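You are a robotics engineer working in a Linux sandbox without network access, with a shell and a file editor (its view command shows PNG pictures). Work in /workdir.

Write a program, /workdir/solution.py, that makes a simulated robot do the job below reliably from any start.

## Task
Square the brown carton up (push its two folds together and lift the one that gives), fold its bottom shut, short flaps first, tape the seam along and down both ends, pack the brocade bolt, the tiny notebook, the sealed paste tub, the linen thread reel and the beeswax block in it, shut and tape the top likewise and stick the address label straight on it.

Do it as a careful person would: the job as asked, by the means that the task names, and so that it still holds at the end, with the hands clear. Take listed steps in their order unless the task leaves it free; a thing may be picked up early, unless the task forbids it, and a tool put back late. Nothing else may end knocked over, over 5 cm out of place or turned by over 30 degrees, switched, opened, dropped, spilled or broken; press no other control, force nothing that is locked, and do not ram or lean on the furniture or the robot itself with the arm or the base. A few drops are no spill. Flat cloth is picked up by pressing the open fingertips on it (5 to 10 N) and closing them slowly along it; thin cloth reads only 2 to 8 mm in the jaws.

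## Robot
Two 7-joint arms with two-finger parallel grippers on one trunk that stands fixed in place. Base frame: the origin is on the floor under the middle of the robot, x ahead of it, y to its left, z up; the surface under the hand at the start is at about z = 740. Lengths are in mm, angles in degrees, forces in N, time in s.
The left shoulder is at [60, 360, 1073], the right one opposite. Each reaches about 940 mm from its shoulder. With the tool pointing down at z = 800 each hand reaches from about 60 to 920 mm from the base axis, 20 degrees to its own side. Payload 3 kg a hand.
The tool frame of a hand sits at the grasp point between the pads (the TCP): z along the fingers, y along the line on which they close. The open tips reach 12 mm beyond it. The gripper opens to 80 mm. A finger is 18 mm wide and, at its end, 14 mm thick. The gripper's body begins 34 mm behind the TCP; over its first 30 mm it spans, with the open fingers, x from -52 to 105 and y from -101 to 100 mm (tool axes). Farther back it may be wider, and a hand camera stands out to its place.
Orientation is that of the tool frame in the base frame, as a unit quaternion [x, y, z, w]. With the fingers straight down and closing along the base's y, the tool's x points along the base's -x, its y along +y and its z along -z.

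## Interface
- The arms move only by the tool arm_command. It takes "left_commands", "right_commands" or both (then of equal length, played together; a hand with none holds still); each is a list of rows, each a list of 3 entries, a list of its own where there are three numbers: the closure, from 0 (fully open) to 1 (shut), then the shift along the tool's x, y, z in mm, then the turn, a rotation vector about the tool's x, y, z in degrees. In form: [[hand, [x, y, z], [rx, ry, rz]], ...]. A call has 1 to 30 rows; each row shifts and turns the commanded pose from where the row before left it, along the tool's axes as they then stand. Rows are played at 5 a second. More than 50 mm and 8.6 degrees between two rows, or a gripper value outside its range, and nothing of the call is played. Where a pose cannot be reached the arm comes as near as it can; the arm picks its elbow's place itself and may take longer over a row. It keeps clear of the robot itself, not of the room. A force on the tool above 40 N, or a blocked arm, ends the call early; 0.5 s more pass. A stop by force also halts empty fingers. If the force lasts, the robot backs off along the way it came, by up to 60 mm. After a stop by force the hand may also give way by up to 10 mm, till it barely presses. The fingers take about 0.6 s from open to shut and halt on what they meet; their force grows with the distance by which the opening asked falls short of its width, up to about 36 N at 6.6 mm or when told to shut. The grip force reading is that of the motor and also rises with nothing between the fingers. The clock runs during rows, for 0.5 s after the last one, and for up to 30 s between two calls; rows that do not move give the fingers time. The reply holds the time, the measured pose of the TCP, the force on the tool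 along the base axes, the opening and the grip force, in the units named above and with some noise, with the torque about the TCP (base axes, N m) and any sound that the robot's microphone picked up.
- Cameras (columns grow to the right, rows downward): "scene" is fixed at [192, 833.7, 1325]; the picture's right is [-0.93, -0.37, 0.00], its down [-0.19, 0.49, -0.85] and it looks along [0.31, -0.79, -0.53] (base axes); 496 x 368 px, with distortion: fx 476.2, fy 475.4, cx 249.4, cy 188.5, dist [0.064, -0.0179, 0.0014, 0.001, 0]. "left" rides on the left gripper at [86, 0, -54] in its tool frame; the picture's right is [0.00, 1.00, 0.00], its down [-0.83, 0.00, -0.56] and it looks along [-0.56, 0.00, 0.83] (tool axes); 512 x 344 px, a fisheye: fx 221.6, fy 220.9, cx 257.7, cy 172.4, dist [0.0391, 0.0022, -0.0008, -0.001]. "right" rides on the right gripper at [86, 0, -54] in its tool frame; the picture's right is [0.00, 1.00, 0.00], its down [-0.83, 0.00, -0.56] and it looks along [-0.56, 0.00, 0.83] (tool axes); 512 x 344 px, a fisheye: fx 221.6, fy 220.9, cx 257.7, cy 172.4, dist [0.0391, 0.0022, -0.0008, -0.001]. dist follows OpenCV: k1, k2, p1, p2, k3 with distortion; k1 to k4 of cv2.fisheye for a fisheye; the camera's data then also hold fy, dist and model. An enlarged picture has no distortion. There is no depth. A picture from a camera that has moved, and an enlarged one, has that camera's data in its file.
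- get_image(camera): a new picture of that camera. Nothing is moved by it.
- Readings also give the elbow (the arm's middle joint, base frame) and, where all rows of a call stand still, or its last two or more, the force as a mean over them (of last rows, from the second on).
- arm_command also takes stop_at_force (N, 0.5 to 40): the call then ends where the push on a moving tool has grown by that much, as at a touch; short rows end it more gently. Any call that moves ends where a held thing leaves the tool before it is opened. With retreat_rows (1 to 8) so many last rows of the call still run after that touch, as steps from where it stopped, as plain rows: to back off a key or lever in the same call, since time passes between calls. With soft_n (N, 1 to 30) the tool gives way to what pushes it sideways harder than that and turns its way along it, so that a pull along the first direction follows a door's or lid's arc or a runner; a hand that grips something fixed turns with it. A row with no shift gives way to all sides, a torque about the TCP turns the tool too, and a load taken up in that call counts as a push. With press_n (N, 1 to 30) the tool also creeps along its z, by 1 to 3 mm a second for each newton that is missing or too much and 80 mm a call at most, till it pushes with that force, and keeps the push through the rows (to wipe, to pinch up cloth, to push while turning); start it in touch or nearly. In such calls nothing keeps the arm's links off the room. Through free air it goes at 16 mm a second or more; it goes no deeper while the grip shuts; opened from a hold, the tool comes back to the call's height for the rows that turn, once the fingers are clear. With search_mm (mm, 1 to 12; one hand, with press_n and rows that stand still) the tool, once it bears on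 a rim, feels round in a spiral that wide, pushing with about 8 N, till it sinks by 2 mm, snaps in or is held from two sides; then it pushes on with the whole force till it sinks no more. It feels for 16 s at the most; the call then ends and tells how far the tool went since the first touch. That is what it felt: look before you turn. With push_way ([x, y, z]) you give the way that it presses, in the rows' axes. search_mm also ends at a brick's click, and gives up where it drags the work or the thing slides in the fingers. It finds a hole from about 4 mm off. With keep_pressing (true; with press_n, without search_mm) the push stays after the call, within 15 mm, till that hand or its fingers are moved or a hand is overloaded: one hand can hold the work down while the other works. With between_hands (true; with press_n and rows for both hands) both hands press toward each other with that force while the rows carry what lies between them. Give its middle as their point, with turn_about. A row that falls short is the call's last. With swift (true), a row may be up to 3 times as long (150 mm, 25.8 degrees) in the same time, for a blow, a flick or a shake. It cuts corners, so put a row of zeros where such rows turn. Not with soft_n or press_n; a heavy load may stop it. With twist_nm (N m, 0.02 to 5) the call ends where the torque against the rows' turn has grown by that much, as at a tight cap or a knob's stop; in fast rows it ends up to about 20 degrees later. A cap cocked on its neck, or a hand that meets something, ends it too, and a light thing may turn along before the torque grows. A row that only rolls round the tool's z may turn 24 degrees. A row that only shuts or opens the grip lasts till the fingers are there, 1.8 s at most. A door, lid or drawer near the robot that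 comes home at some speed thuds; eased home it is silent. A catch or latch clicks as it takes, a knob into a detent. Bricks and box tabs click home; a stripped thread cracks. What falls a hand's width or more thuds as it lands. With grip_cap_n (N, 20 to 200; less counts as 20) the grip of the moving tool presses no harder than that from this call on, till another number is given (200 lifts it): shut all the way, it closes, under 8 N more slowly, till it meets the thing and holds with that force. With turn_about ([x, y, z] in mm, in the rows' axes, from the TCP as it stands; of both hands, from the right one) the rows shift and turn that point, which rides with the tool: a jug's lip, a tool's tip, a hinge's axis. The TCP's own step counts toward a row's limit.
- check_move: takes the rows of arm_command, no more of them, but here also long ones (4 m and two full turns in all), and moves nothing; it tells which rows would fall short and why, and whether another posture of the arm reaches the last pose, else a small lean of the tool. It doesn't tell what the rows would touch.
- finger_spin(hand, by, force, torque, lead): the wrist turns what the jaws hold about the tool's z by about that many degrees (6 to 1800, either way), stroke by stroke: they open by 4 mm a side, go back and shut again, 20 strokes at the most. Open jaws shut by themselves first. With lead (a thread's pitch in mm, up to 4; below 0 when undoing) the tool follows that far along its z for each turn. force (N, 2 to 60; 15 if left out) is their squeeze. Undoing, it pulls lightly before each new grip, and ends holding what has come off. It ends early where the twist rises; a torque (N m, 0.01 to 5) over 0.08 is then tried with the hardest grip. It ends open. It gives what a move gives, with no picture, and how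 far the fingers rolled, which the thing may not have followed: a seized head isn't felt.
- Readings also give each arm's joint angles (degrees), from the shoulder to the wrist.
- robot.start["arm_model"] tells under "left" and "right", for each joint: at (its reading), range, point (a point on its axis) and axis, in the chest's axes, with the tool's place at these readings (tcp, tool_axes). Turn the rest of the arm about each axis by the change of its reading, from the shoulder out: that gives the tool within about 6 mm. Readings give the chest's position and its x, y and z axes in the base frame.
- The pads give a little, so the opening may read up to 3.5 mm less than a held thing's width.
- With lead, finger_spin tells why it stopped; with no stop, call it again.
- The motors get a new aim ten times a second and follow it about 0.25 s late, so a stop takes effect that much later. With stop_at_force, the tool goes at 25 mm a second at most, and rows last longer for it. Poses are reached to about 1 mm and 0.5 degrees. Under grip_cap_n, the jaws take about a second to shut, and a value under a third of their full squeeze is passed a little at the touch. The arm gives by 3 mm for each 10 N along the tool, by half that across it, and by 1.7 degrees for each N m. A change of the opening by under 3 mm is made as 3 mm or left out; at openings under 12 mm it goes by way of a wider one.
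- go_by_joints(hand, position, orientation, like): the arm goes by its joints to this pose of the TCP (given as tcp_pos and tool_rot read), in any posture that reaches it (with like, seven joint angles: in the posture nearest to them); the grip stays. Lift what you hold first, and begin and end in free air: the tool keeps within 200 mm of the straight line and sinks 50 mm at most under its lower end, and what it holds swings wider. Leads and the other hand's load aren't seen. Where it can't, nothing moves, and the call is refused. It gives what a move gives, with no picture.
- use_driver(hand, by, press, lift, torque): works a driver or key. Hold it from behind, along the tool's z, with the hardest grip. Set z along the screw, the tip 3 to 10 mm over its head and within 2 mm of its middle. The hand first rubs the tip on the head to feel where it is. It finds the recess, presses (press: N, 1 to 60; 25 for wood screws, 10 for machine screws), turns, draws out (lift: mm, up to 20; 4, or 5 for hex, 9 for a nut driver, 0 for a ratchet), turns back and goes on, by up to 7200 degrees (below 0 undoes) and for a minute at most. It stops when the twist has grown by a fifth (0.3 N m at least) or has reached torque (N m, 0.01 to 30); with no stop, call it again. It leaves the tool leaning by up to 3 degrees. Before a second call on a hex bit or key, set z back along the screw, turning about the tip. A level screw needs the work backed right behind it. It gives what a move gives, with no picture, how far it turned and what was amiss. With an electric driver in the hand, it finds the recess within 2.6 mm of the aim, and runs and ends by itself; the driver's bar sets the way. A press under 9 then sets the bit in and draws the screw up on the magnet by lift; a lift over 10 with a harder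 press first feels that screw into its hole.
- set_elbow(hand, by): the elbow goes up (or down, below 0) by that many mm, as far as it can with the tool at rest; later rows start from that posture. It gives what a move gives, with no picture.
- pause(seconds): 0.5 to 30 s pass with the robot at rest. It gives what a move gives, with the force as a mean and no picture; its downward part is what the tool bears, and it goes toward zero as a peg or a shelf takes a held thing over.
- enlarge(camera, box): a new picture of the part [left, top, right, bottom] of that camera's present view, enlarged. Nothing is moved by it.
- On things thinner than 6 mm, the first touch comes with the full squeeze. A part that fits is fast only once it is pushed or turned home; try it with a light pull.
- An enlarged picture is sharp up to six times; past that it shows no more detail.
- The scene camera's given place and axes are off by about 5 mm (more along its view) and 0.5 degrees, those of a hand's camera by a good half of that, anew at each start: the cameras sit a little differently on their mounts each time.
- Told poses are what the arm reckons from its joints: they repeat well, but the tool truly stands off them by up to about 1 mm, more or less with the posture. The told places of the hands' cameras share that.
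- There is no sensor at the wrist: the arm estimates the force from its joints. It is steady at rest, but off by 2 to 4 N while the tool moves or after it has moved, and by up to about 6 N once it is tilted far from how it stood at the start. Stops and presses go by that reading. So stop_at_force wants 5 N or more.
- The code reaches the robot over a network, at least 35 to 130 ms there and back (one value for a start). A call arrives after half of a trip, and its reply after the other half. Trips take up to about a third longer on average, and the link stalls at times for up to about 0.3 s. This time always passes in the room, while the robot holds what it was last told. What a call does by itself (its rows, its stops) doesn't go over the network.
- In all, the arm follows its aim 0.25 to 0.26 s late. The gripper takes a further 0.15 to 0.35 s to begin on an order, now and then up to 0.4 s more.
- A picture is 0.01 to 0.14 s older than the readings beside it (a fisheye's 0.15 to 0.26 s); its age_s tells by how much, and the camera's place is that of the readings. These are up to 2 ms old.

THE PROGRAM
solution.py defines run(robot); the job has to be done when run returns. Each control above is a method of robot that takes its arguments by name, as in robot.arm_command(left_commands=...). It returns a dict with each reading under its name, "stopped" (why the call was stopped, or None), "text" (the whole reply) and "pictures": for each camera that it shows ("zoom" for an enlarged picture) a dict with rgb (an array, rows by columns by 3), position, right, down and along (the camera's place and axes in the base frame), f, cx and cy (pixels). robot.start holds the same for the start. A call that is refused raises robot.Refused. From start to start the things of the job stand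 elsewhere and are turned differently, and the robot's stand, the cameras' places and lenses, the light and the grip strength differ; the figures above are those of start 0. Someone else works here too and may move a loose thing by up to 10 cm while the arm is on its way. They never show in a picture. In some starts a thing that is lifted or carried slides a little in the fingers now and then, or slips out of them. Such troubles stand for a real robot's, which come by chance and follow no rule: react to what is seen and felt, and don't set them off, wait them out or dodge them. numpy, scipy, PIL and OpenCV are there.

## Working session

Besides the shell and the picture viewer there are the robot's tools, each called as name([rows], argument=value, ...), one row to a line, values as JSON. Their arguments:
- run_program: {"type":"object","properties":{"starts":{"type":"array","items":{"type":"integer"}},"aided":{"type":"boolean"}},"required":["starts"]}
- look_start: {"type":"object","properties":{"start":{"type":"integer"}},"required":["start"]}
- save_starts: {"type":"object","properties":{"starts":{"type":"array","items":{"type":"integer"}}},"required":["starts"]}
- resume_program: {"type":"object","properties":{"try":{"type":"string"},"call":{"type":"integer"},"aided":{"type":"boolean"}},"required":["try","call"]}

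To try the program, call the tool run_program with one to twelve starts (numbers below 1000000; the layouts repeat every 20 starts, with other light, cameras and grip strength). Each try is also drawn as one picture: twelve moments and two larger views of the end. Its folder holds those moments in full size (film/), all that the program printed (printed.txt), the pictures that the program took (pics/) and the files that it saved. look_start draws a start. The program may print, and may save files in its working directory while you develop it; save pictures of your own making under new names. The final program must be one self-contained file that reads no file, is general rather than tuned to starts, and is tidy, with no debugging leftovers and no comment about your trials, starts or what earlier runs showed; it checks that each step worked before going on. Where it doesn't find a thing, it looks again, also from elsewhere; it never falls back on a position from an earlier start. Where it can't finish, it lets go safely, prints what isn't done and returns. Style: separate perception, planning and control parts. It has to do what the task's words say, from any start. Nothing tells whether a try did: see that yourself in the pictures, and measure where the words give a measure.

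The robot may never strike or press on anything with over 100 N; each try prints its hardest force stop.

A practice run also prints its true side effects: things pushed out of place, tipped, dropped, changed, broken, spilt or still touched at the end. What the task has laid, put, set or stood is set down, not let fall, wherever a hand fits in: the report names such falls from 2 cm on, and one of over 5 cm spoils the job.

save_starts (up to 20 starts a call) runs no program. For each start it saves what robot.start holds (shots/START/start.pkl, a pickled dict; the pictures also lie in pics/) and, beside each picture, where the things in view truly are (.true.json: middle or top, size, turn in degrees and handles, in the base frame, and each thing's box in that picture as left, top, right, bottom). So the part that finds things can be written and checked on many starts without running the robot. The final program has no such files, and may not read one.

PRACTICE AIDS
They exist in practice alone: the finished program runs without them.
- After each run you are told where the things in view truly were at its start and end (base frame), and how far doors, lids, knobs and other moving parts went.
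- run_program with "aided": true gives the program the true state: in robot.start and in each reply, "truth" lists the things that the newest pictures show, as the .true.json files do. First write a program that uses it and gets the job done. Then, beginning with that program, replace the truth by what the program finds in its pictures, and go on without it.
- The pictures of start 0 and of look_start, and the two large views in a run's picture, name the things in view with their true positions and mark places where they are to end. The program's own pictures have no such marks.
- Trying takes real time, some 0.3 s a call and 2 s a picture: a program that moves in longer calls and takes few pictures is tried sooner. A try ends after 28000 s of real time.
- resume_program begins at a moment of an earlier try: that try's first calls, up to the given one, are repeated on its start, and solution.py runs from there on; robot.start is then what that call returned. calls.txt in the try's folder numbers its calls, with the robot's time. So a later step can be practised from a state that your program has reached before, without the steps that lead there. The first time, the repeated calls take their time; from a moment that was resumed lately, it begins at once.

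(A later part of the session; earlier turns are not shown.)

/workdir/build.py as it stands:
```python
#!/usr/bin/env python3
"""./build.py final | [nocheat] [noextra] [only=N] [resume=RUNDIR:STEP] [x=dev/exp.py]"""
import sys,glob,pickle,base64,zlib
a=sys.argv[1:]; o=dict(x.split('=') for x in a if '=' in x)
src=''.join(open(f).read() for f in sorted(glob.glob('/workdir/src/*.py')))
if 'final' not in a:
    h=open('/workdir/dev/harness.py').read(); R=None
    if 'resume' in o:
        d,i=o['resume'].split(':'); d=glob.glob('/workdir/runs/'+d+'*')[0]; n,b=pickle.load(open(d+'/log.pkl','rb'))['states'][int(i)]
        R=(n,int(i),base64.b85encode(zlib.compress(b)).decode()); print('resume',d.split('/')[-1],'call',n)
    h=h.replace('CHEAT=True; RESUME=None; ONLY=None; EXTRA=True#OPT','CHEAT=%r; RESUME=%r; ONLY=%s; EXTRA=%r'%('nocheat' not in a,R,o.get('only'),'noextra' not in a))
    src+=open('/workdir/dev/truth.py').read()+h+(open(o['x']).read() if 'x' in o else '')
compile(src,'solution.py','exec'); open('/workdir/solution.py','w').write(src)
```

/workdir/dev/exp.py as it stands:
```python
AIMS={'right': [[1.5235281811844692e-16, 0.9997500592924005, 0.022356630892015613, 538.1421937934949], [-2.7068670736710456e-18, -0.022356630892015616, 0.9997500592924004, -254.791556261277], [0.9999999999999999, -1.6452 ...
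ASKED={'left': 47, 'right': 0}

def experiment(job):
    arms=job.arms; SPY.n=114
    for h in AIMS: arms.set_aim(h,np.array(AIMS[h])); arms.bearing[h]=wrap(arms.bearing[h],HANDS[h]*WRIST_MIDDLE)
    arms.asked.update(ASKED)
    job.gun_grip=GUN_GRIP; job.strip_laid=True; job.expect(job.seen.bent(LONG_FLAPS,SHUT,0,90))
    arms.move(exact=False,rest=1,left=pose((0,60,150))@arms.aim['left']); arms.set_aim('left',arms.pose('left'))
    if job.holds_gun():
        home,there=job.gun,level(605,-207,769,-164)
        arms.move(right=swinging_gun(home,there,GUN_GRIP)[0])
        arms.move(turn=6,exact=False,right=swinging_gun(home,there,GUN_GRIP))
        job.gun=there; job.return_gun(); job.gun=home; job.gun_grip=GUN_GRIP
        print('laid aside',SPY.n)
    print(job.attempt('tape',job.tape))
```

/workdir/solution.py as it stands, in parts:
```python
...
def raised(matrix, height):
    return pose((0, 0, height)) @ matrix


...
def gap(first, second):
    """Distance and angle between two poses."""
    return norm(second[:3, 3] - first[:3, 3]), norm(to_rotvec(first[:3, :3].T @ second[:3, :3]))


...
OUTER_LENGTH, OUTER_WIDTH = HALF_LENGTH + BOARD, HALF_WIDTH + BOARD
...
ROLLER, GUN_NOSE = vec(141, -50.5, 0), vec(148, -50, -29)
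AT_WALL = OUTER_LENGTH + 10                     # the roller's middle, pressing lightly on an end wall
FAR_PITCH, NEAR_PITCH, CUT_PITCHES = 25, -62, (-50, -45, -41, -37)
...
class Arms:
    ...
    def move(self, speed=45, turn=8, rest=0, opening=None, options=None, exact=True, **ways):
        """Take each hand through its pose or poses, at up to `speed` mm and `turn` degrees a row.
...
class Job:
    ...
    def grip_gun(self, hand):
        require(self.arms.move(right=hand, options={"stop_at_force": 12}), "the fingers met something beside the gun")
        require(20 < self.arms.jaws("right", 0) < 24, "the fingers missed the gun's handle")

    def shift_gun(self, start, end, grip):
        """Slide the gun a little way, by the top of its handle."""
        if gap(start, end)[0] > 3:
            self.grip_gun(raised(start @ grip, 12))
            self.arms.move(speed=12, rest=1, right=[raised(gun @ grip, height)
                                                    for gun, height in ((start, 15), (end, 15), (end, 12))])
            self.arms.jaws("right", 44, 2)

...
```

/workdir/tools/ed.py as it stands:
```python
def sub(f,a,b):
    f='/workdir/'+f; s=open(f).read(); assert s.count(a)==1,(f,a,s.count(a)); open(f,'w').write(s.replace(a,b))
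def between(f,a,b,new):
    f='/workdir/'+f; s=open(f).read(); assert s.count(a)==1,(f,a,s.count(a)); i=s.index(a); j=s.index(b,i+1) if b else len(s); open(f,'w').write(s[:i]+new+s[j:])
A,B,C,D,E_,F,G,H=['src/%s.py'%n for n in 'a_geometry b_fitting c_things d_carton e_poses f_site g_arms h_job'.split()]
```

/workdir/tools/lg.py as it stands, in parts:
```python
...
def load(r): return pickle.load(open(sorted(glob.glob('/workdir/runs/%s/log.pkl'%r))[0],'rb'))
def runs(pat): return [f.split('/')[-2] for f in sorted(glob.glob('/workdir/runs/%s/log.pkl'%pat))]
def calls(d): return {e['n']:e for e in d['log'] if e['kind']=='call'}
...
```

View /tmp/m.png

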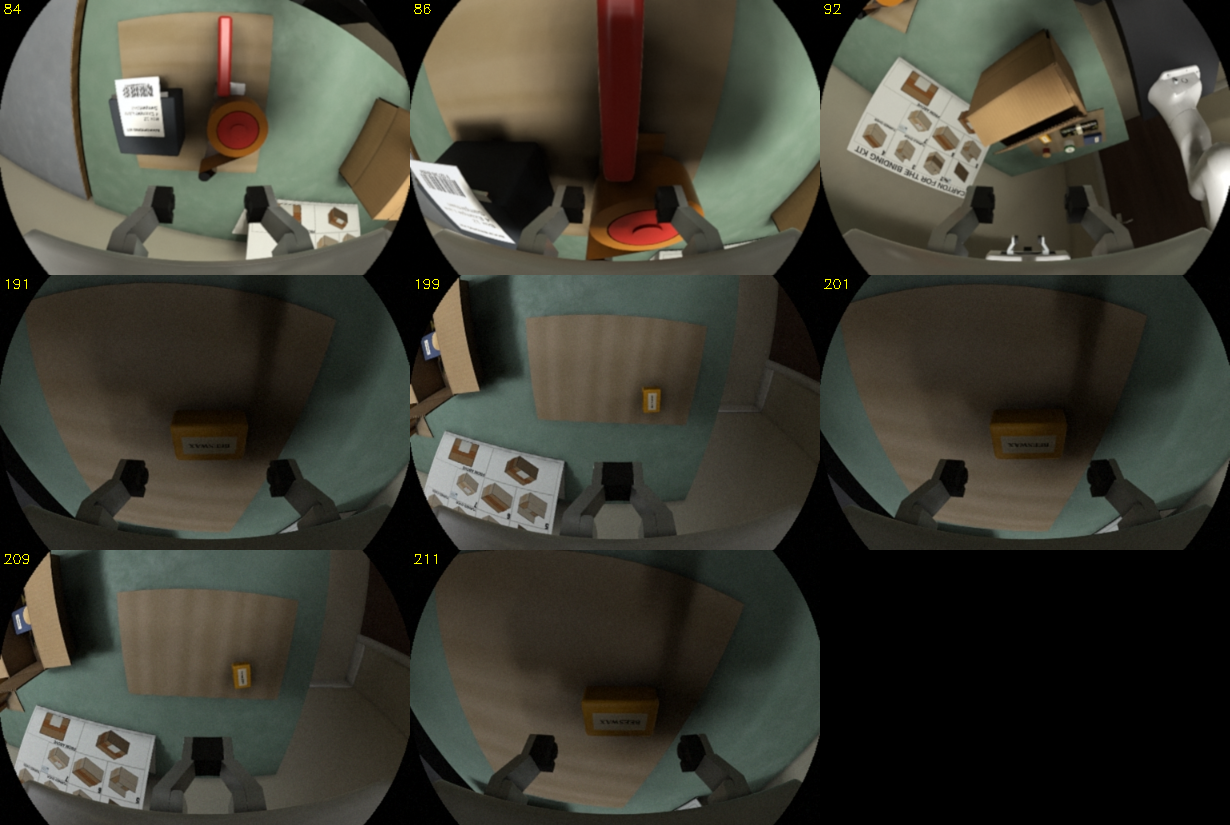

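```bash
cd /workdir; grep -n "^HANDLE_GRIP\|^GUN_Z\|^LABEL_Z\|^BOARD_Z" src/*.py; sed -n '/^def off_feeder/,/^def viewing_gun/p' src/e_poses.py; python3 - <<'EOF'
exec(open('/workdir/tools/lg.py').read())
for r in runs('087_*')+runs('081_*'):
    d=load(r); c=calls(d); o=r[9:]
    for n in sorted(c):
        e=c[n]
        if e['name']=='arm_command' and 'right' in e.get('aim',{}) and 785.5<e['aim']['right'][2,3]<789 and e['r']['right_tcp_pos'][1]<-200 and 15<e['r']['right_opening']<50:
            o+=' %.1f/%.0f'%(e['r']['right_tcp_pos'][2]-780,e['r']['right_force'][2])
    print(o)
EOF
```

```text
src/c_things.py:69:BOARD_Z = TABLE_Z + 6                   # top of the boards that the goods and the gun lie on
src/c_things.py:70:GUN_Z = 775.0                           # middle of the gun as it lies
src/c_things.py:71:LABEL_Z = 821.0                         # the label on its feeder
src/c_things.py:78:HANDLE_GRIP = vec(-32, -18, 0)
def off_feeder(gun, board):
    """Where the gun is to lie for the hand to get down around its handle without meeting the label feeder."""
    x, y, _ = apply(inverse(board) @ gun @ GUN_GRIP, list(product((-33, 33), np.linspace(-101, 101, 9), [0]))).T
    return pose(board[:3, 1] * next(shift for shift in range(400) if FEEDER(x, y + shift).min() >= 5)) @ gun


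def raising_gun(gun, grip):
    """The right hand tips the gun up on its nose before lifting it: held level, it would swing in the jaws."""
    tipped = [gun @ pose(GUN_NOSE - (2.5 * angle, 0, 0), ry(angle)) @ pose(-GUN_NOSE) for angle in (5, 15, 28, 40)]
    hands = [within_reach("right", frame @ grip) for frame in tipped]
    return hands + [within_reach("right", raised(hands[-1], 130))]


def swinging_gun(start, end, grip):
    """The right hand carries the tipped gun high from over one place to over another, the way its wrist can turn."""
    first, last = (vec(*gun[:3, 3], wrap(yaw_of(gun @ grip), -WRIST_MIDDLE) - yaw_of(grip)) for gun in (start, end))
    return [within_reach("right", raised(raising_gun(level(*values), grip)[-1], 130))
            for values in np.linspace(first, last, 9)]


def viewing_gun(gun):
410 7.6/1 7.2/0 7.4/6 7.2/1 6.4/1 7.8/1 7.8/1 7.9/-4 7.9/1 7.2/-1 7.1/3 7.1/4 6.3/1 7.9/0 7.9/0 7.8/-3 7.8/-0
411 7.5/1 7.4/-0 6.7/-0 6.7/-1 7.0/2 7.4/8 6.4/-0 6.4/-1
412 7.3/2 7.2/1 7.1/1 7.4/0 6.8/0 6.8/-0 7.0/-3 7.1/0 6.9/2 6.9/4 7.0/0 6.6/1 8.7/-1 8.6/-0 8.4/1 8.4/2
413 7.0/1 7.2/8 7.0/2 7.2/1 6.2/2 6.4/2 6.6/6 7.0/0 7.5/1 7.8/7 7.8/4 7.1/2 6.6/0 6.5/2 6.5/8 6.9/3
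414 7.5/1 7.6/4 7.6/5 6.9/1 7.0/0 6.8/2 6.8/3 6.8/3 6.7/0 6.9/3 7.0/2 7.3/1 7.6/2 7.5/3 7.8/0 7.8/0
415 7.2/0 6.8/-1 6.9/1 7.1/0 8.5/-1 7.4/0 7.8/-5 7.9/-1 6.9/0 7.3/-0 7.7/-4 7.5/-2 6.7/-1 6.8/-1 6.7/2 6.8/-0
416 7.7/1 7.3/-0 7.3/1 7.7/0 7.8/-0 7.8/-0 8.3/-4 8.3/-1 7.5/-0 7.3/1 7.4/-1 6.5/-1 6.2/-1 6.3/-1 6.9/-4 6.9/-1
417 6.9/-0 7.0/-0 7.3/-2 6.9/1 6.8/0 6.9/2 7.1/-2 7.1/1 7.4/2 6.9/2 7.3/-3 7.2/-0 5.7/-1 5.6/2 6.2/-3 6.6/1
418 7.8/2 7.7/0 7.6/3 7.1/1 6.6/-2 7.5/-2 7.7/0 7.8/-1 7.4/1 7.6/1 7.8/4 8.0/1 6.9/0 7.0/1 7.3/-2 7.3/2
419 6.7/1 7.4/5 7.3/2 6.3/2 7.9/1 7.6/2 7.7/-2 7.8/2 6.9/2 7.4/2 7.2/2 7.4/2 7.4/-0 7.4/3 7.5/-1 7.5/2
309 7.2/1 7.3/1 7.3/3 6.6/2 8.2/-1 8.1/3 8.0/0 8.1/0 6.9/1 6.6/1 7.0/-3 6.6/1 7.4/-2 7.2/-1 7.3/1 7.4/0
325 7.2/-1 7.4/-0 7.5/-0 7.7/-0 7.1/1 7.0/1 6.9/-4 7.0/-0 7.1/-1 7.1/3 7.4/-5 7.5/-0 7.2/1 7.4/2 7.4/-0 7.6/-0 5.6/-0 5.6/1 6.5/-2 7.4/-1 7.3/0 7.3/1 7.2/-0 6.6/-0 7.2/-0 7.3/1 7.4/1 7.5/0
329 7.3/-1 7.5/-0 7.4/2 7.0/0 8.4/-1 8.3/-0 8.1/-1 8.2/-1 7.1/0 7.2/1 7.1/-0 6.8/-1 6.9/-2 6.9/-2 6.8/3 6.9/-0
349 7.4/-0 7.1/-0 7.3/0 7.1/0 7.4/-3 7.4/-3 7.2/0 7.2/-0 7.0/-0 6.7/-0 6.9/-0 7.4/-0 7.4/-0 7.7/1 8.2/-3 7.6/-2
```

```bash
cd /workdir; python3 - <<'EOF'
exec(open('tools/ed.py').read())
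sub(H,'''        """Slide the gun a little way, by the top of its handle."""
        if gap(start, end)[0] > 3:
            self.grip_gun(raised(start @ grip, 12))
            self.arms.move(speed=12, rest=1, right=[raised(gun @ grip, height)
                                                    for gun, height in ((start, 15), (end, 15), (end, 12))])
''','''        """Slide the gun a little way, by the top of its handle."""
        if gap(start, end)[0] > 3:
            self.grip_gun(raised(start @ grip, OVER_FEEDER))
            self.arms.move(speed=12, rest=1, right=[raised(gun @ grip, OVER_FEEDER + lift)
                                                    for gun, lift in ((start, 3), (end, 3), (end, 0))])
''')
sub(E_,'''AT_WALL = OUTER_LENGTH + 10 ''','''OVER_FEEDER = 14.5                              # so much higher on the handle, the hand clears the label feeder
AT_WALL = OUTER_LENGTH + 10 ''')
EOF
python3 tools/lint.py; ./build.py final; cp solution.py /tmp/final_088.py; rm -rf /tmp/src_088; cp -r src /tmp/src_088
```

```text
once: []
undefined: {'refusal'}
long: [] 3 blanks: [] lines 2359
```

run_program(starts=[430,431,432,433,434,435,436,437,438,439])

```text
start 430: the program ran to its end; ended at 783 s after 299 calls; force stops 0; side effects: brocade bolt was let fall 3 cm into its place; picture: runs/088_start430/film.png
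truly, at the start (base frame, mm): brown carton middle [434.0, 43.0, 742.0], turned -70.0 degrees; brocade bolt middle [418.0, 359.0, 758.0], turned 80.0 degrees; brown carton inside top [392.0, 28.0, 818.0], turned -70.0 degrees; tiny notebook middle [394.0, 461.0, 755.0], turned 74.0 degrees; sealed paste tub middle [497.0, 439.0, 765.0], turned 78.0 degrees; linen thread reel middle [601.0, 422.0, 765.0], turned 78.0 degrees; beeswax block middle [556.0, 335.0, 756.0], turned 86.0 degrees; address label middle [499.0, -523.0, 821.0], turned -75.0 degrees; carton leaflet middle [776.0, -22.0, 873.0], turned -85.0 degrees; goods board middle [491.0, 389.0, 743.0], turned 78.0 degrees; brown carton back top flap middle [568.0, -69.0, 751.0], turned to 0.0 degrees (shut 90.0, open 0.0); brown carton right top flap middle [576.0, -103.0, 744.0], turned to -0.0 degrees (shut 90.0, open 0.0); brown carton front top flap middle [518.0, 73.0, 742.0], turned to 0.0 degrees (shut 90.0, open 0.0); brown carton back wall middle [485.0, -98.0, 751.0], turned to 178.0 degrees (shut 90.0, open 0.0); brown carton left top flap middle [502.0, 104.0, 748.0], turned to 0.0 degrees (shut 90.0, open 0.0); brown carton right wall middle [496.0, -132.0, 744.0], turned to 2.0 degrees (shut 90.0, open 0.0)
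truly, at the end (base frame, mm): brown carton middle [450.0, -27.0, 792.0], turned -176.0 degrees; address label middle [444.0, 11.0, 845.0], turned -86.0 degrees; brown carton back top flap middle [435.0, 87.0, 843.0], turned to 90.4 degrees (shut 90.0, open 0.0); brown carton front top flap middle [447.0, 11.0, 843.0], turned to 90.4 degrees (shut 90.0, open 0.0); brown carton left top flap middle [515.0, 53.0, 837.0], turned to 93.2 degrees (shut 90.0, open 0.0); brown carton right top flap middle [368.0, 45.0, 837.0], turned to 93.4 degrees (shut 90.0, open 0.0); brown carton back wall middle [433.0, 126.0, 792.0], turned to 92.5 degrees (shut 90.0, open 0.0); brown carton left wall middle [553.0, 58.0, 792.0], turned to 87.5 degrees (shut 90.0, open 0.0); brown carton right wall middle [330.0, 41.0, 792.0], turned to 87.5 degrees (shut 90.0, open 0.0); goods board middle [491.0, 389.0, 743.0], turned 78.0 degrees
truly, parts that move: brown carton back top flap turns from 90 (shut) to 0 (open) degrees: 0 at the start, -152.1 to 90.4 on the way, 90.4 at the end; brown carton right top flap turns from 90 (shut) to 0 (open) degrees: -0 at the start, -0 to 157.4 on the way, 93.4 at the end; brown carton front top flap turns from 90 (shut) to 0 (open) degrees: 0 at the start, -151.8 to 90.4 on the way, 90.4 at the end; brown carton back wall turns from 90 (shut) to 0 (open) degrees: 178 at the start, 48.1 to 178 on the way, 92.5 at the end; brown carton left top flap turns from 90 (shut) to 0 (open) degrees: 0 at the start, 0 to 157.2 on the way, 93.2 at the end; brown carton right wall turns from 90 (shut) to 0 (open) degrees: 2 at the start, 2 to 131.9 on the way, 87.5 at the end; brown carton back bottom flap turns from 90 (shut) to 0 (open) degrees: 0 at the start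, 0 to 90.4 on the way, 90 at the end; brown carton right bottom flap turns from 90 (shut) to 0 (open) degrees: -0 at the start, -0 to 157 on the way, 89.7 at the end
The carton is packed, taped and labelled.

start 431: the program ran to its end; ended at 906 s after 342 calls; force stops 0; side effects: brocade bolt was let fall 3 cm into its place; picture: runs/088_start431/film.png
truly, at the start (base frame, mm): brocade bolt middle [718.0, 521.0, 758.0], turned -95.0 degrees; brown carton inside top [543.0, 201.0, 818.0], turned -86.0 degrees; tiny notebook middle [751.0, 421.0, 755.0], turned -101.0 degrees; sealed paste tub middle [647.0, 435.0, 765.0], turned -97.0 degrees; linen thread reel middle [542.0, 443.0, 765.0], turned -97.0 degrees; beeswax block middle [579.0, 534.0, 756.0], turned -89.0 degrees; address label middle [661.0, -356.0, 821.0], turned -90.0 degrees; brown carton back bottom flap middle [509.0, 48.0, 751.0], turned to 0.0 degrees (shut 90.0, open 0.0); brown carton right bottom flap middle [515.0, 14.0, 744.0], turned to -0.0 degrees (shut 90.0, open 0.0); brown carton back wall middle [597.0, 54.0, 751.0], turned to 178.0 degrees (shut 90.0, open 0.0); brown carton right wall middle [599.0, 19.0, 744.0], turned to 2.0 degrees (shut 90.0, open 0.0); brown carton front bottom flap middle [499.0, 198.0, 742.0], turned to 0.0 degrees (shut 90.0, open 0.0); brown carton back top flap middle [686.0, 60.0, 751.0], turned to 0.0 degrees (shut 90.0, open 0.0); brown carton left bottom flap middle [501.0, 233.0, 748.0], turned to 0.0 degrees (shut 90.0, open 0.0); brown carton right top flap middle [684.0, 24.0, 744.0], turned to -0.0 degrees (shut 90.0, open 0.0); brown carton left wall middle [586.0, 239.0, 748.0], turned to 2.0 degrees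 (shut 90.0, open 0.0)
truly, at the end (base frame, mm): brown carton middle [538.0, 41.0, 792.0], turned -180.0 degrees; address label middle [533.0, 80.0, 845.0], turned -90.0 degrees; brown carton front top flap middle [537.0, 79.0, 843.0], turned to 90.3 degrees (shut 90.0, open 0.0); brown carton back top flap middle [530.0, 156.0, 843.0], turned to 90.4 degrees (shut 90.0, open 0.0); brown carton left top flap middle [608.0, 117.0, 838.0], turned to 92.1 degrees (shut 90.0, open 0.0); brown carton right top flap middle [460.0, 118.0, 836.0], turned to 94.1 degrees (shut 90.0, open 0.0); brown carton back wall middle [530.0, 194.0, 792.0], turned to 92.5 degrees (shut 90.0, open 0.0); brown carton right wall middle [422.0, 117.0, 792.0], turned to 87.5 degrees (shut 90.0, open 0.0); brown carton left wall middle [646.0, 119.0, 792.0], turned to 87.5 degrees (shut 90.0, open 0.0)
truly, parts that move: brown carton back bottom flap turns from 90 (shut) to 0 (open) degrees: 0 at the start, 0 to 90.6 on the way, 90 at the end; brown carton right bottom flap turns from 90 (shut) to 0 (open) degrees: -0 at the start, -0 to 157 on the way, 89.7 at the end; brown carton back wall turns from 90 (shut) to 0 (open) degrees: 178 at the start, 48.7 to 178 on the way, 92.5 at the end; brown carton right wall turns from 90 (shut) to 0 (open) degrees: 2 at the start, 2 to 131.3 on the way, 87.5 at the end; brown carton front bottom flap turns from 90 (shut) to 0 (open) degrees: 0 at the start, -0.1 to 90.5 on the way, 90 at the end; brown carton back top flap turns from 90 (shut) to 0 (open) degrees: 0 at the start, -150.2 to 90.4 on the way, 90.4 at the end; brown carton left bottom flap turns from 90 (shut) to 0 (open) degrees: 0 at the start, 0 to 154.1 on the way, 89.7 at the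 end; brown carton right top flap turns from 90 (shut) to 0 (open) degrees: -0 at the start, -0 to 158.4 on the way, 94.1 at the end
Trouble while trying to pack the brocade bolt: stopped in row 5 (left hand): the held thing left the tool; the commanded pose is now the measured one
Trouble while trying to tape its top: stopped in row 10 (right hand): the held thing left the tool; the commanded pose is now the measured one
The carton is packed, taped and labelled.

start 432: the program ran to its end; ended at 859 s after 318 calls; force stops 0; side effects: none; picture: runs/088_start432/film.png
truly, at the start (base frame, mm): brown carton middle [484.0, 31.0, 742.0], turned -99.0 degrees; brocade bolt middle [643.0, 298.0, 758.0], turned -169.0 degrees; brown carton inside top [440.0, 38.0, 818.0], turned -99.0 degrees; tiny notebook middle [556.0, 239.0, 755.0], turned -175.0 degrees; sealed paste tub middle [540.0, 343.0, 765.0], turned -171.0 degrees; linen thread reel middle [520.0, 446.0, 765.0], turned -171.0 degrees; beeswax block middle [617.0, 435.0, 756.0], turned -163.0 degrees; address label middle [465.0, -479.0, 821.0], turned -96.0 degrees; goods board middle [589.0, 355.0, 743.0], turned -171.0 degrees; brown carton back top flap middle [548.0, -131.0, 751.0], turned to 0.0 degrees (shut 90.0, open 0.0); brown carton back wall middle [460.0, -117.0, 751.0], turned to 178.0 degrees (shut 90.0, open 0.0); brown carton right top flap middle [539.0, -165.0, 744.0], turned to -0.0 degrees (shut 90.0, open 0.0); brown carton right wall middle [455.0, -152.0, 744.0], turned to 2.0 degrees (shut 90.0, open 0.0); brown carton front top flap middle [572.0, 17.0, 742.0], turned to 0.0 degrees (shut 90.0, open 0.0); brown carton back bottom flap middle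 [373.0, -103.0, 751.0], turned to 0.0 degrees (shut 90.0, open 0.0); brown carton left top flap middle [573.0, 52.0, 748.0], turned to 0.0 degrees (shut 90.0, open 0.0)
truly, at the end (base frame, mm): brown carton middle [451.0, -26.0, 792.0], turned -176.0 degrees; address label middle [447.0, 13.0, 845.0], turned -87.0 degrees; brown carton front top flap middle [449.0, 12.0, 843.0], turned to 90.4 degrees (shut 90.0, open 0.0); brown carton right top flap middle [369.0, 47.0, 838.0], turned to 92.4 degrees (shut 90.0, open 0.0); brown carton back top flap middle [437.0, 88.0, 843.0], turned to 90.3 degrees (shut 90.0, open 0.0); brown carton left top flap middle [517.0, 53.0, 836.0], turned to 95.0 degrees (shut 90.0, open 0.0); brown carton back wall middle [435.0, 126.0, 792.0], turned to 92.5 degrees (shut 90.0, open 0.0); brown carton right wall middle [331.0, 43.0, 792.0], turned to 87.5 degrees (shut 90.0, open 0.0); brown carton left wall middle [555.0, 58.0, 792.0], turned to 87.5 degrees (shut 90.0, open 0.0); goods board middle [589.0, 355.0, 743.0], turned -171.0 degrees
truly, parts that move: brown carton back top flap turns from 90 (shut) to 0 (open) degrees: 0 at the start, -152 to 90.4 on the way, 90.3 at the end; brown carton back wall turns from 90 (shut) to 0 (open) degrees: 178 at the start, 47.8 to 178 on the way, 92.5 at the end; brown carton right top flap turns from 90 (shut) to 0 (open) degrees: -0 at the start, -0 to 155.9 on the way, 92.4 at the end; brown carton right wall turns from 90 (shut) to 0 (open) degrees: 2 at the start, 2 to 132.2 on the way, 87.5 at the end; brown carton front top flap turns from 90 (shut) to 0 (open) degrees: 0 at the start, -150.9 to 90.5 on the way, 90.4 at the end; brown carton back bottom flap turns from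 90 (shut) to 0 (open) degrees: 0 at the start, 0 to 90.5 on the way, 90 at the end; brown carton left top flap turns from 90 (shut) to 0 (open) degrees: 0 at the start, 0 to 160 on the way, 95 at the end; brown carton front bottom flap turns from 90 (shut) to 0 (open) degrees: 0 at the start, 0 to 90.4 on the way, 90 at the end
Trouble while trying to tape its top: stopped in row 14 (right hand): the held thing left the tool; the commanded pose is now the measured one
The carton is packed, taped and labelled.

start 433: the program ran to its end; ended at 783 s after 294 calls; force stops 0; side effects: brocade bolt was let fall 2 cm into its place; picture: runs/088_start433/film.png
truly, at the start (base frame, mm): brown carton middle [538.0, 124.0, 742.0], turned -106.0 degrees; brocade bolt middle [594.0, 387.0, 758.0], turned 179.0 degrees; brown carton inside top [495.0, 136.0, 818.0], turned -106.0 degrees; tiny notebook middle [497.0, 347.0, 755.0], turned 173.0 degrees; sealed paste tub middle [502.0, 451.0, 765.0], turned 177.0 degrees; linen thread reel middle [503.0, 557.0, 765.0], turned 177.0 degrees; beeswax block middle [596.0, 527.0, 756.0], turned -175.0 degrees; address label middle [548.0, -416.0, 821.0], turned -92.0 degrees; brown carton back wall middle [497.0, -20.0, 751.0], turned to 178.0 degrees (shut 90.0, open 0.0); brown carton back bottom flap middle [411.0, 4.0, 751.0], turned to 0.0 degrees (shut 90.0, open 0.0); brown carton right bottom flap middle [405.0, -30.0, 744.0], turned to -0.0 degrees (shut 90.0, open 0.0); brown carton back top flap middle [582.0, -45.0, 751.0], turned to 0.0 degrees (shut 90.0, open 0.0); goods board middle [553.0, 454.0, 743.0], turned 177.0 degrees; brown carton front bottom flap middle [453.0, 149.0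, 742.0], turned to 0.0 degrees (shut 90.0, open 0.0); brown carton front top flap middle [623.0, 99.0, 742.0], turned to 0.0 degrees (shut 90.0, open 0.0); brown carton left wall middle [548.0, 158.0, 748.0], turned to 2.0 degrees (shut 90.0, open 0.0)
truly, at the end (base frame, mm): brown carton middle [448.0, 6.0, 792.0], turned -176.0 degrees; address label middle [443.0, 44.0, 845.0], turned -86.0 degrees; brown carton front top flap middle [445.0, 44.0, 843.0], turned to 90.4 degrees (shut 90.0, open 0.0); brown carton back top flap middle [433.0, 120.0, 843.0], turned to 90.4 degrees (shut 90.0, open 0.0); brown carton right top flap middle [365.0, 78.0, 836.0], turned to 94.0 degrees (shut 90.0, open 0.0); brown carton left top flap middle [513.0, 86.0, 837.0], turned to 93.8 degrees (shut 90.0, open 0.0); brown carton back wall middle [430.0, 158.0, 792.0], turned to 92.5 degrees (shut 90.0, open 0.0); brown carton right wall middle [327.0, 73.0, 792.0], turned to 87.5 degrees (shut 90.0, open 0.0); brown carton left wall middle [551.0, 91.0, 792.0], turned to 87.5 degrees (shut 90.0, open 0.0); brown carton back bottom flap middle [433.0, 120.0, 742.0], turned to 90.0 degrees (shut 90.0, open 0.0); carton leaflet middle [836.0, 96.0, 873.0], turned -101.0 degrees
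truly, parts that move: brown carton back wall turns from 90 (shut) to 0 (open) degrees: 178 at the start, 47.7 to 178 on the way, 92.5 at the end; brown carton back bottom flap turns from 90 (shut) to 0 (open) degrees: 0 at the start, 0 to 90.4 on the way, 90 at the end; brown carton right bottom flap turns from 90 (shut) to 0 (open) degrees: -0 at the start, -0 to 158.2 on the way, 89.7 at the end; brown carton back top flap turns from 90 (shut) to 0 (open) degrees: 0 at the start, -150.9 to 90.4 on the way, 90.4 at the end; brown carton front bottom flap turns from 90 (shut) to 0 (open) degrees: 0 at the start, 0 to 90.4 on the way, 90 at the end; brown carton front top flap turns from 90 (shut) to 0 (open) degrees: 0 at the start, -150.8 to 90.4 on the way, 90.4 at the end; brown carton left wall turns from 90 (shut) to 0 (open) degrees: 2 at the start, 2 to 98 on the way, 87.5 at the end; brown carton left bottom flap turns from 90 (shut) to 0 (open) degrees: 0 at the start, 0 to 153.2 on the way, 89.7 at the end
The carton is packed, taped and labelled.

start 434: the program ran to its end; ended at 810 s after 306 calls; force stops 0; side effects: brocade bolt was let fall 3 cm into its place; picture: runs/088_start434/film.png
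truly, at the start (base frame, mm): brown carton middle [612.0, 36.0, 742.0], turned -122.0 degrees; brocade bolt middle [586.0, 439.0, 758.0], turned -9.0 degrees; brown carton inside top [575.0, 60.0, 818.0], turned -122.0 degrees; tiny notebook middle [688.0, 465.0, 755.0], turned -15.0 degrees; sealed paste tub middle [667.0, 362.0, 765.0], turned -11.0 degrees; linen thread reel middle [651.0, 258.0, 765.0], turned -11.0 degrees; beeswax block middle [563.0, 301.0, 756.0], turned -3.0 degrees; address label middle [632.0, -477.0, 821.0], turned -87.0 degrees; goods board middle [617.0, 367.0, 743.0], turned -11.0 degrees; brown carton back top flap middle [607.0, -138.0, 751.0], turned to 0.0 degrees (shut 90.0, open 0.0); brown carton back wall middle [532.0, -91.0, 751.0], turned to 178.0 degrees (shut 90.0, open 0.0); brown carton front top flap middle [687.0, -12.0, 742.0], turned to 0.0 degrees (shut 90.0, open 0.0); brown carton left top flap middle [703.0, 20.0, 748.0], turned to 0.0 degrees (shut 90.0, open 0.0); brown carton back bottom flap middle [457.0, -43.0, 751.0], turned to 0.0 degrees (shut 90.0, open 0.0); brown carton left wall middle [631.0, 65.0, 748.0], turned to 2.0 degrees (shut 90.0, open 0.0); red tape gun middle [634.0, -323.0, 775.0], turned 3.0 degrees
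truly, at the end (base frame, mm): brown carton middle [526.0, -74.0, 792.0], turned 179.0 degrees; address label middle [525.0, -37.0, 845.0], turned -90.0 degrees; brown carton front top flap middle [527.0, -36.0, 843.0], turned to 90.4 degrees (shut 90.0, open 0.0); brown carton back top flap middle [522.0, 41.0, 843.0], turned to 90.3 degrees (shut 90.0, open 0.0); brown carton right top flap middle [451.0, 6.0, 838.0], turned to 91.2 degrees (shut 90.0, open 0.0); brown carton left top flap middle [598.0, 0.0, 835.0], turned to 96.2 degrees (shut 90.0, open 0.0); brown carton back wall middle [523.0, 79.0, 792.0], turned to 92.5 degrees (shut 90.0, open 0.0); brown carton right wall middle [413.0, 5.0, 792.0], turned to 87.5 degrees (shut 90.0, open 0.0); brown carton left wall middle [636.0, 1.0, 792.0], turned to 87.5 degrees (shut 90.0, open 0.0)
truly, parts that move: brown carton back top flap turns from 90 (shut) to 0 (open) degrees: 0 at the start, -151.2 to 90.4 on the way, 90.3 at the end; brown carton back wall turns from 90 (shut) to 0 (open) degrees: 178 at the start, 48 to 178 on the way, 92.5 at the end; brown carton front top flap turns from 90 (shut) to 0 (open) degrees: 0 at the start, -151.4 to 90.5 on the way, 90.4 at the end; brown carton left top flap turns from 90 (shut) to 0 (open) degrees: 0 at the start, 0 to 162 on the way, 96.2 at the end; brown carton back bottom flap turns from 90 (shut) to 0 (open) degrees: 0 at the start, 0 to 90.5 on the way, 90 at the end; brown carton left wall turns from 90 (shut) to 0 (open) degrees: 2 at the start, 2 to 97.4 on the way, 87.5 at the end; brown carton front bottom flap turns from 90 (shut) to 0 (open) degrees: 0 at the start, 0 to 90.4 on the way, 90 at the end; brown carton left bottom flap turns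 from 90 (shut) to 0 (open) degrees: 0 at the start, 0 to 150.4 on the way, 89.7 at the end
Trouble while trying to pack the beeswax block: stopped in row 5 (left hand): the held thing left the tool; the commanded pose is now the measured one
The carton is packed, taped and labelled.

start 435: the program ran to its end; ended at 787 s after 297 calls; force stops 0; side effects: none; picture: runs/088_start435/film.png
truly, at the start (base frame, mm): brown carton middle [541.0, 63.0, 742.0], turned -100.0 degrees; brocade bolt middle [517.0, 339.0, 758.0], turned 98.0 degrees; brown carton inside top [497.0, 71.0, 818.0], turned -100.0 degrees; tiny notebook middle [463.0, 429.0, 755.0], turned 92.0 degrees; sealed paste tub middle [568.0, 440.0, 765.0], turned 96.0 degrees; linen thread reel middle [672.0, 455.0, 765.0], turned 96.0 degrees; beeswax block middle [656.0, 358.0, 756.0], turned 104.0 degrees; address label middle [580.0, -456.0, 821.0], turned -99.0 degrees; goods board middle [578.0, 390.0, 743.0], turned 96.0 degrees; brown carton back bottom flap middle [427.0, -69.0, 751.0], turned to 0.0 degrees (shut 90.0, open 0.0); brown carton right bottom flap middle [424.0, -104.0, 744.0], turned to -0.0 degrees (shut 90.0, open 0.0); brown carton back wall middle [514.0, -85.0, 751.0], turned to 178.0 degrees (shut 90.0, open 0.0); brown carton right wall middle [508.0, -120.0, 744.0], turned to 2.0 degrees (shut 90.0, open 0.0); brown carton front bottom flap middle [454.0, 79.0, 742.0], turned to 0.0 degrees (shut 90.0, open 0.0); brown carton left bottom flap middle [464.0, 112.0, 748.0], turned to 0.0 degrees (shut 90.0, open 0.0); brown carton left wall middle [547.0, 97.0, 748.0], turned to 2.0 degrees (shut 90.0, open 0.0)
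truly, at the end (base frame, mm): brown carton middle [495.0, -34.0, 792.0], turned 179.0 degrees; address label middle [493.0, 5.0, 845.0], turned -92.0 degrees; brown carton front top flap middle [496.0, 4.0, 843.0], turned to 90.3 degrees (shut 90.0, open 0.0); brown carton back top flap middle [490.0, 82.0, 843.0], turned to 90.4 degrees (shut 90.0, open 0.0); brown carton right top flap middle [419.0, 45.0, 837.0], turned to 92.9 degrees (shut 90.0, open 0.0); brown carton left top flap middle [567.0, 41.0, 837.0], turned to 92.6 degrees (shut 90.0, open 0.0); brown carton back wall middle [491.0, 120.0, 792.0], turned to 92.4 degrees (shut 90.0, open 0.0); brown carton right wall middle [381.0, 44.0, 792.0], turned to 87.6 degrees (shut 90.0, open 0.0); brown carton left wall middle [605.0, 42.0, 792.0], turned to 87.6 degrees (shut 90.0, open 0.0); goods board middle [578.0, 390.0, 743.0], turned 96.0 degrees
truly, parts that move: brown carton back bottom flap turns from 90 (shut) to 0 (open) degrees: 0 at the start, 0 to 90.4 on the way, 90 at the end; brown carton right bottom flap turns from 90 (shut) to 0 (open) degrees: -0 at the start, -0 to 154.5 on the way, 89.7 at the end; brown carton back wall turns from 90 (shut) to 0 (open) degrees: 178 at the start, 48.5 to 178 on the way, 92.4 at the end; brown carton right wall turns from 90 (shut) to 0 (open) degrees: 2 at the start, 2 to 131.5 on the way, 87.6 at the end; brown carton front bottom flap turns from 90 (shut) to 0 (open) degrees: 0 at the start, 0 to 90.4 on the way, 90 at the end; brown carton left bottom flap turns from 90 (shut) to 0 (open) degrees: 0 at the start, 0 to 158.2 on the way, 89.7 at the end; brown carton left wall turns from 90 (shut) to 0 (open) degrees: 2 at the start, 2 to 96.6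 on the way, 87.6 at the end; brown carton back top flap turns from 90 (shut) to 0 (open) degrees: 0 at the start, -151.4 to 90.4 on the way, 90.4 at the end
The carton is packed, taped and labelled.

start 436: the program ran to its end; ended at 796 s after 301 calls; force stops 0; side effects: brocade bolt was let fall 2 cm into its place; picture: runs/088_start436/film.png
truly, at the start (base frame, mm): brown carton middle [620.0, 75.0, 742.0], turned -71.0 degrees; brocade bolt middle [675.0, 309.0, 758.0], turned 97.0 degrees; brown carton inside top [577.0, 60.0, 818.0], turned -71.0 degrees; tiny notebook middle [622.0, 400.0, 755.0], turned 91.0 degrees; sealed paste tub middle [727.0, 408.0, 765.0], turned 95.0 degrees; linen thread reel middle [831.0, 422.0, 765.0], turned 95.0 degrees; beeswax block middle [814.0, 325.0, 756.0], turned 103.0 degrees; address label middle [630.0, -451.0, 821.0], turned -77.0 degrees; brown carton back bottom flap middle [584.0, -96.0, 751.0], turned to 0.0 degrees (shut 90.0, open 0.0); brown carton front bottom flap middle [536.0, 46.0, 742.0], turned to 0.0 degrees (shut 90.0, open 0.0); brown carton left bottom flap middle [528.0, 80.0, 748.0], turned to 0.0 degrees (shut 90.0, open 0.0); brown carton left wall middle [608.0, 108.0, 748.0], turned to 2.0 degrees (shut 90.0, open 0.0); brown carton right bottom flap middle [600.0, -128.0, 744.0], turned to -0.0 degrees (shut 90.0, open 0.0); goods board middle [736.0, 359.0, 743.0], turned 95.0 degrees; brown carton left top flap middle [688.0, 135.0, 748.0], turned to 0.0 degrees (shut 90.0, open 0.0); brown carton back wall middle [668.0, -67.0, 751.0], turned to 178.0 degrees (shut 90.0, open 0.0)
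truly, at the end (base frame, mm): brown carton middle [522.0, 1.0, 792.0], turned -180.0 degrees; address label middle [520.0, 39.0, 845.0], turned -90.0 degrees; brown carton front top flap middle [522.0, 39.0, 843.0], turned to 90.3 degrees (shut 90.0, open 0.0); brown carton back top flap middle [515.0, 116.0, 843.0], turned to 90.4 degrees (shut 90.0, open 0.0); brown carton left top flap middle [592.0, 76.0, 837.0], turned to 92.5 degrees (shut 90.0, open 0.0); brown carton right top flap middle [445.0, 79.0, 836.0], turned to 94.1 degrees (shut 90.0, open 0.0); brown carton back wall middle [515.0, 154.0, 792.0], turned to 92.5 degrees (shut 90.0, open 0.0); brown carton right wall middle [407.0, 77.0, 792.0], turned to 87.5 degrees (shut 90.0, open 0.0); brown carton left wall middle [630.0, 78.0, 792.0], turned to 87.5 degrees (shut 90.0, open 0.0); brown carton front bottom flap middle [522.0, 39.0, 742.0], turned to 90.0 degrees (shut 90.0, open 0.0); goods board middle [736.0, 359.0, 743.0], turned 95.0 degrees
truly, parts that move: brown carton back bottom flap turns from 90 (shut) to 0 (open) degrees: 0 at the start, 0 to 90.4 on the way, 90 at the end; brown carton front bottom flap turns from 90 (shut) to 0 (open) degrees: 0 at the start, 0 to 90.4 on the way, 90 at the end; brown carton left bottom flap turns from 90 (shut) to 0 (open) degrees: 0 at the start, 0 to 155 on the way, 89.7 at the end; brown carton left wall turns from 90 (shut) to 0 (open) degrees: 2 at the start, 2 to 96.8 on the way, 87.5 at the end; brown carton right bottom flap turns from 90 (shut) to 0 (open) degrees: -0 at the start, -0 to 156.6 on the way, 89.7 at the end; brown carton left top flap turns from 90 (shut) to 0 (open) degrees: 0 at the start, 0 to 156.2 on the way, 92.5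 at the end; brown carton back wall turns from 90 (shut) to 0 (open) degrees: 178 at the start, 48 to 178 on the way, 92.5 at the end; brown carton front top flap turns from 90 (shut) to 0 (open) degrees: 0 at the start, -151.1 to 90.4 on the way, 90.3 at the end
The carton is packed, taped and labelled.

start 437: the program ran to its end; ended at 775 s after 295 calls; force stops 0; side effects: brocade bolt was let fall 3 cm into its place; picture: runs/088_start437/film.png
truly, at the start (base frame, mm): brown carton middle [500.0, 23.0, 742.0], turned -74.0 degrees; brocade bolt middle [589.0, 264.0, 758.0], turned 92.0 degrees; brown carton inside top [457.0, 11.0, 818.0], turned -74.0 degrees; tiny notebook middle [544.0, 359.0, 755.0], turned 86.0 degrees; sealed paste tub middle [649.0, 359.0, 765.0], turned 90.0 degrees; linen thread reel middle [754.0, 364.0, 765.0], turned 90.0 degrees; beeswax block middle [729.0, 269.0, 756.0], turned 98.0 degrees; address label middle [575.0, -508.0, 821.0], turned -78.0 degrees; brown carton back wall middle [541.0, -121.0, 751.0], turned to 178.0 degrees (shut 90.0, open 0.0); brown carton back bottom flap middle [456.0, -146.0, 751.0], turned to 0.0 degrees (shut 90.0, open 0.0); brown carton right wall middle [551.0, -155.0, 744.0], turned to 2.0 degrees (shut 90.0, open 0.0); brown carton right bottom flap middle [469.0, -178.0, 744.0], turned to -0.0 degrees (shut 90.0, open 0.0); brown carton back top flap middle [627.0, -96.0, 751.0], turned to 0.0 degrees (shut 90.0, open 0.0); brown carton front bottom flap middle [414.0, -2.0, 742.0], turned to 0.0 degrees (shut 90.0, open 0.0); brown carton left wall middle [490.0, 57.0, 748.0], turned to 2.0 degrees (shut 90.0, open 0.0); brown carton left bottom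 flap middle [408.0, 33.0, 748.0], turned to 0.0 degrees (shut 90.0, open 0.0)
truly, at the end (base frame, mm): brown carton middle [501.0, -74.0, 792.0], turned 180.0 degrees; address label middle [498.0, -36.0, 845.0], turned -91.0 degrees; brown carton front top flap middle [501.0, -36.0, 843.0], turned to 90.4 degrees (shut 90.0, open 0.0); brown carton back top flap middle [495.0, 41.0, 843.0], turned to 90.4 degrees (shut 90.0, open 0.0); brown carton right top flap middle [424.0, 5.0, 837.0], turned to 93.8 degrees (shut 90.0, open 0.0); brown carton left top flap middle [572.0, 1.0, 837.0], turned to 93.3 degrees (shut 90.0, open 0.0); brown carton back wall middle [495.0, 80.0, 792.0], turned to 92.5 degrees (shut 90.0, open 0.0); brown carton right wall middle [386.0, 3.0, 792.0], turned to 87.5 degrees (shut 90.0, open 0.0); brown carton left wall middle [610.0, 2.0, 792.0], turned to 87.5 degrees (shut 90.0, open 0.0); brown carton front bottom flap middle [501.0, -36.0, 742.0], turned to 90.0 degrees (shut 90.0, open 0.0); goods board middle [654.0, 309.0, 743.0], turned 90.0 degrees
truly, parts that move: brown carton back wall turns from 90 (shut) to 0 (open) degrees: 178 at the start, 48.2 to 178 on the way, 92.5 at the end; brown carton back bottom flap turns from 90 (shut) to 0 (open) degrees: 0 at the start, 0 to 90.6 on the way, 90 at the end; brown carton right wall turns from 90 (shut) to 0 (open) degrees: 2 at the start, 2 to 131.8 on the way, 87.5 at the end; brown carton right bottom flap turns from 90 (shut) to 0 (open) degrees: -0 at the start, -0 to 165.6 on the way, 89.7 at the end; brown carton back top flap turns from 90 (shut) to 0 (open) degrees: 0 at the start, -150.6 to 90.5 on the way, 90.4 at the end; brown carton front bottom flap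 turns from 90 (shut) to 0 (open) degrees: 0 at the start, -0.1 to 90.4 on the way, 90 at the end; brown carton left wall turns from 90 (shut) to 0 (open) degrees: 2 at the start, 2 to 97.5 on the way, 87.5 at the end; brown carton left bottom flap turns from 90 (shut) to 0 (open) degrees: 0 at the start, 0 to 148.2 on the way, 89.7 at the end
The carton is packed, taped and labelled.

start 438: the program ran to its end; ended at 777 s after 292 calls; force stops 0; side effects: brocade bolt was let fall 3 cm into its place; picture: runs/088_start438/film.png
truly, at the start (base frame, mm): brown carton middle [538.0, 145.0, 742.0], turned -101.0 degrees; brocade bolt middle [566.0, 444.0, 758.0], turned 69.0 degrees; brown carton inside top [494.0, 154.0, 818.0], turned -101.0 degrees; tiny notebook middle [561.0, 549.0, 755.0], turned 63.0 degrees; sealed paste tub middle [658.0, 509.0, 765.0], turned 67.0 degrees; linen thread reel middle [757.0, 473.0, 765.0], turned 67.0 degrees; beeswax block middle [697.0, 395.0, 756.0], turned 75.0 degrees; address label middle [548.0, -410.0, 821.0], turned -90.0 degrees; brown carton back wall middle [509.0, -2.0, 751.0], turned to 178.0 degrees (shut 90.0, open 0.0); brown carton back bottom flap middle [422.0, 15.0, 751.0], turned to 0.0 degrees (shut 90.0, open 0.0); brown carton right bottom flap middle [419.0, -20.0, 744.0], turned to -0.0 degrees (shut 90.0, open 0.0); brown carton back top flap middle [596.0, -19.0, 751.0], turned to 0.0 degrees (shut 90.0, open 0.0); brown carton front bottom flap middle [451.0, 162.0, 742.0], turned to 0.0 degrees (shut 90.0, open 0.0); brown carton left wall middle [545.0, 180.0, 748.0], turned to 2.0 degrees (shut 90.0, open 0.0); brown carton left bottom flap middle [461.0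, 196.0, 748.0], turned to 0.0 degrees (shut 90.0, open 0.0); brown carton front top flap middle [625.0, 128.0, 742.0], turned to 0.0 degrees (shut 90.0, open 0.0)
truly, at the end (base frame, mm): brown carton middle [483.0, 9.0, 792.0], turned -179.0 degrees; address label middle [479.0, 47.0, 845.0], turned -91.0 degrees; brown carton front top flap middle [483.0, 47.0, 843.0], turned to 90.4 degrees (shut 90.0, open 0.0); brown carton back top flap middle [476.0, 124.0, 843.0], turned to 90.3 degrees (shut 90.0, open 0.0); brown carton right top flap middle [405.0, 86.0, 838.0], turned to 91.7 degrees (shut 90.0, open 0.0); brown carton left top flap middle [553.0, 85.0, 836.0], turned to 95.0 degrees (shut 90.0, open 0.0); brown carton back wall middle [475.0, 162.0, 792.0], turned to 92.5 degrees (shut 90.0, open 0.0); brown carton right wall middle [367.0, 85.0, 792.0], turned to 87.5 degrees (shut 90.0, open 0.0); brown carton left wall middle [591.0, 87.0, 792.0], turned to 87.5 degrees (shut 90.0, open 0.0); brown carton back bottom flap middle [476.0, 124.0, 742.0], turned to 90.0 degrees (shut 90.0, open 0.0)
truly, parts that move: brown carton back wall turns from 90 (shut) to 0 (open) degrees: 178 at the start, 48.2 to 178 on the way, 92.5 at the end; brown carton back bottom flap turns from 90 (shut) to 0 (open) degrees: 0 at the start, -0.5 to 90.6 on the way, 90 at the end; brown carton right bottom flap turns from 90 (shut) to 0 (open) degrees: -0 at the start, -0 to 158.5 on the way, 89.7 at the end; brown carton back top flap turns from 90 (shut) to 0 (open) degrees: 0 at the start, -151 to 90.4 on the way, 90.3 at the end; brown carton front bottom flap turns from 90 (shut) to 0 (open) degrees: 0 at the start, -0.7 to 90.6 on the way, 90 at the end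; brown carton left wall turns from 90 (shut) to 0 (open) degrees: 2 at the start, 2 to 97.8 on the way, 87.5 at the end; brown carton left bottom flap turns from 90 (shut) to 0 (open) degrees: 0 at the start, 0 to 153.4 on the way, 89.7 at the end; brown carton front top flap turns from 90 (shut) to 0 (open) degrees: 0 at the start, -150.9 to 90.4 on the way, 90.4 at the end
The carton is packed, taped and labelled.

start 439: the program ran to its end; ended at 787 s after 295 calls; force stops 0; side effects: brocade bolt was let fall 3 cm into its place; picture: runs/088_start439/film.png
truly, at the start (base frame, mm): brown carton middle [502.0, 87.0, 742.0], turned -100.0 degrees; brocade bolt middle [621.0, 436.0, 758.0], turned -103.0 degrees; brown carton inside top [458.0, 95.0, 818.0], turned -100.0 degrees; tiny notebook middle [639.0, 332.0, 755.0], turned -109.0 degrees; sealed paste tub middle [538.0, 360.0, 765.0], turned -105.0 degrees; linen thread reel middle [436.0, 383.0, 765.0], turned -105.0 degrees; beeswax block middle [485.0, 468.0, 756.0], turned -97.0 degrees; address label middle [500.0, -435.0, 821.0], turned -93.0 degrees; brown carton back top flap middle [563.0, -76.0, 751.0], turned to 0.0 degrees (shut 90.0, open 0.0); brown carton front top flap middle [589.0, 71.0, 742.0], turned to 0.0 degrees (shut 90.0, open 0.0); brown carton back wall middle [475.0, -61.0, 751.0], turned to 178.0 degrees (shut 90.0, open 0.0); brown carton left top flap middle [592.0, 106.0, 748.0], turned to 0.0 degrees (shut 90.0, open 0.0); brown carton left wall middle [508.0, 121.0, 748.0], turned to 2.0 degrees (shut 90.0, open 0.0); goods board middle [547.0, 410.0, 743.0], turned -105.0 degrees; brown carton back bottom flap middle [388.0, -45.0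, 751.0], turned to 0.0 degrees (shut 90.0, open 0.0); carton leaflet middle [838.0, -99.0, 873.0], turned -95.0 degrees
truly, at the end (base frame, mm): brown carton middle [468.0, 22.0, 792.0], turned -178.0 degrees; address label middle [464.0, 62.0, 845.0], turned -87.0 degrees; brown carton front top flap middle [467.0, 60.0, 843.0], turned to 90.4 degrees (shut 90.0, open 0.0); brown carton back top flap middle [457.0, 137.0, 843.0], turned to 90.4 degrees (shut 90.0, open 0.0); brown carton right top flap middle [388.0, 97.0, 837.0], turned to 94.0 degrees (shut 90.0, open 0.0); brown carton left top flap middle [536.0, 101.0, 836.0], turned to 94.0 degrees (shut 90.0, open 0.0); brown carton back wall middle [456.0, 175.0, 792.0], turned to 92.5 degrees (shut 90.0, open 0.0); brown carton right wall middle [350.0, 94.0, 792.0], turned to 87.5 degrees (shut 90.0, open 0.0); brown carton left wall middle [574.0, 104.0, 792.0], turned to 87.5 degrees (shut 90.0, open 0.0); brown carton back bottom flap middle [457.0, 137.0, 742.0], turned to 90.0 degrees (shut 90.0, open 0.0); goods board middle [547.0, 410.0, 743.0], turned -105.0 degrees
truly, parts that move: brown carton back top flap turns from 90 (shut) to 0 (open) degrees: 0 at the start, -151.9 to 90.4 on the way, 90.4 at the end; brown carton front top flap turns from 90 (shut) to 0 (open) degrees: 0 at the start, -151.4 to 90.5 on the way, 90.4 at the end; brown carton back wall turns from 90 (shut) to 0 (open) degrees: 178 at the start, 48.2 to 178 on the way, 92.5 at the end; brown carton left top flap turns from 90 (shut) to 0 (open) degrees: 0 at the start, 0 to 156.8 on the way, 94 at the end; brown carton left wall turns from 90 (shut) to 0 (open) degrees: 2 at the start, 2 to 97.3 on the way, 87.5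 at the end; brown carton back bottom flap turns from 90 (shut) to 0 (open) degrees: 0 at the start, 0 to 90.5 on the way, 90 at the end; brown carton left bottom flap turns from 90 (shut) to 0 (open) degrees: 0 at the start, 0 to 148.7 on the way, 89.7 at the end; brown carton front bottom flap turns from 90 (shut) to 0 (open) degrees: 0 at the start, -0.2 to 90.5 on the way, 90 at the end
The carton is packed, taped and labelled.
```

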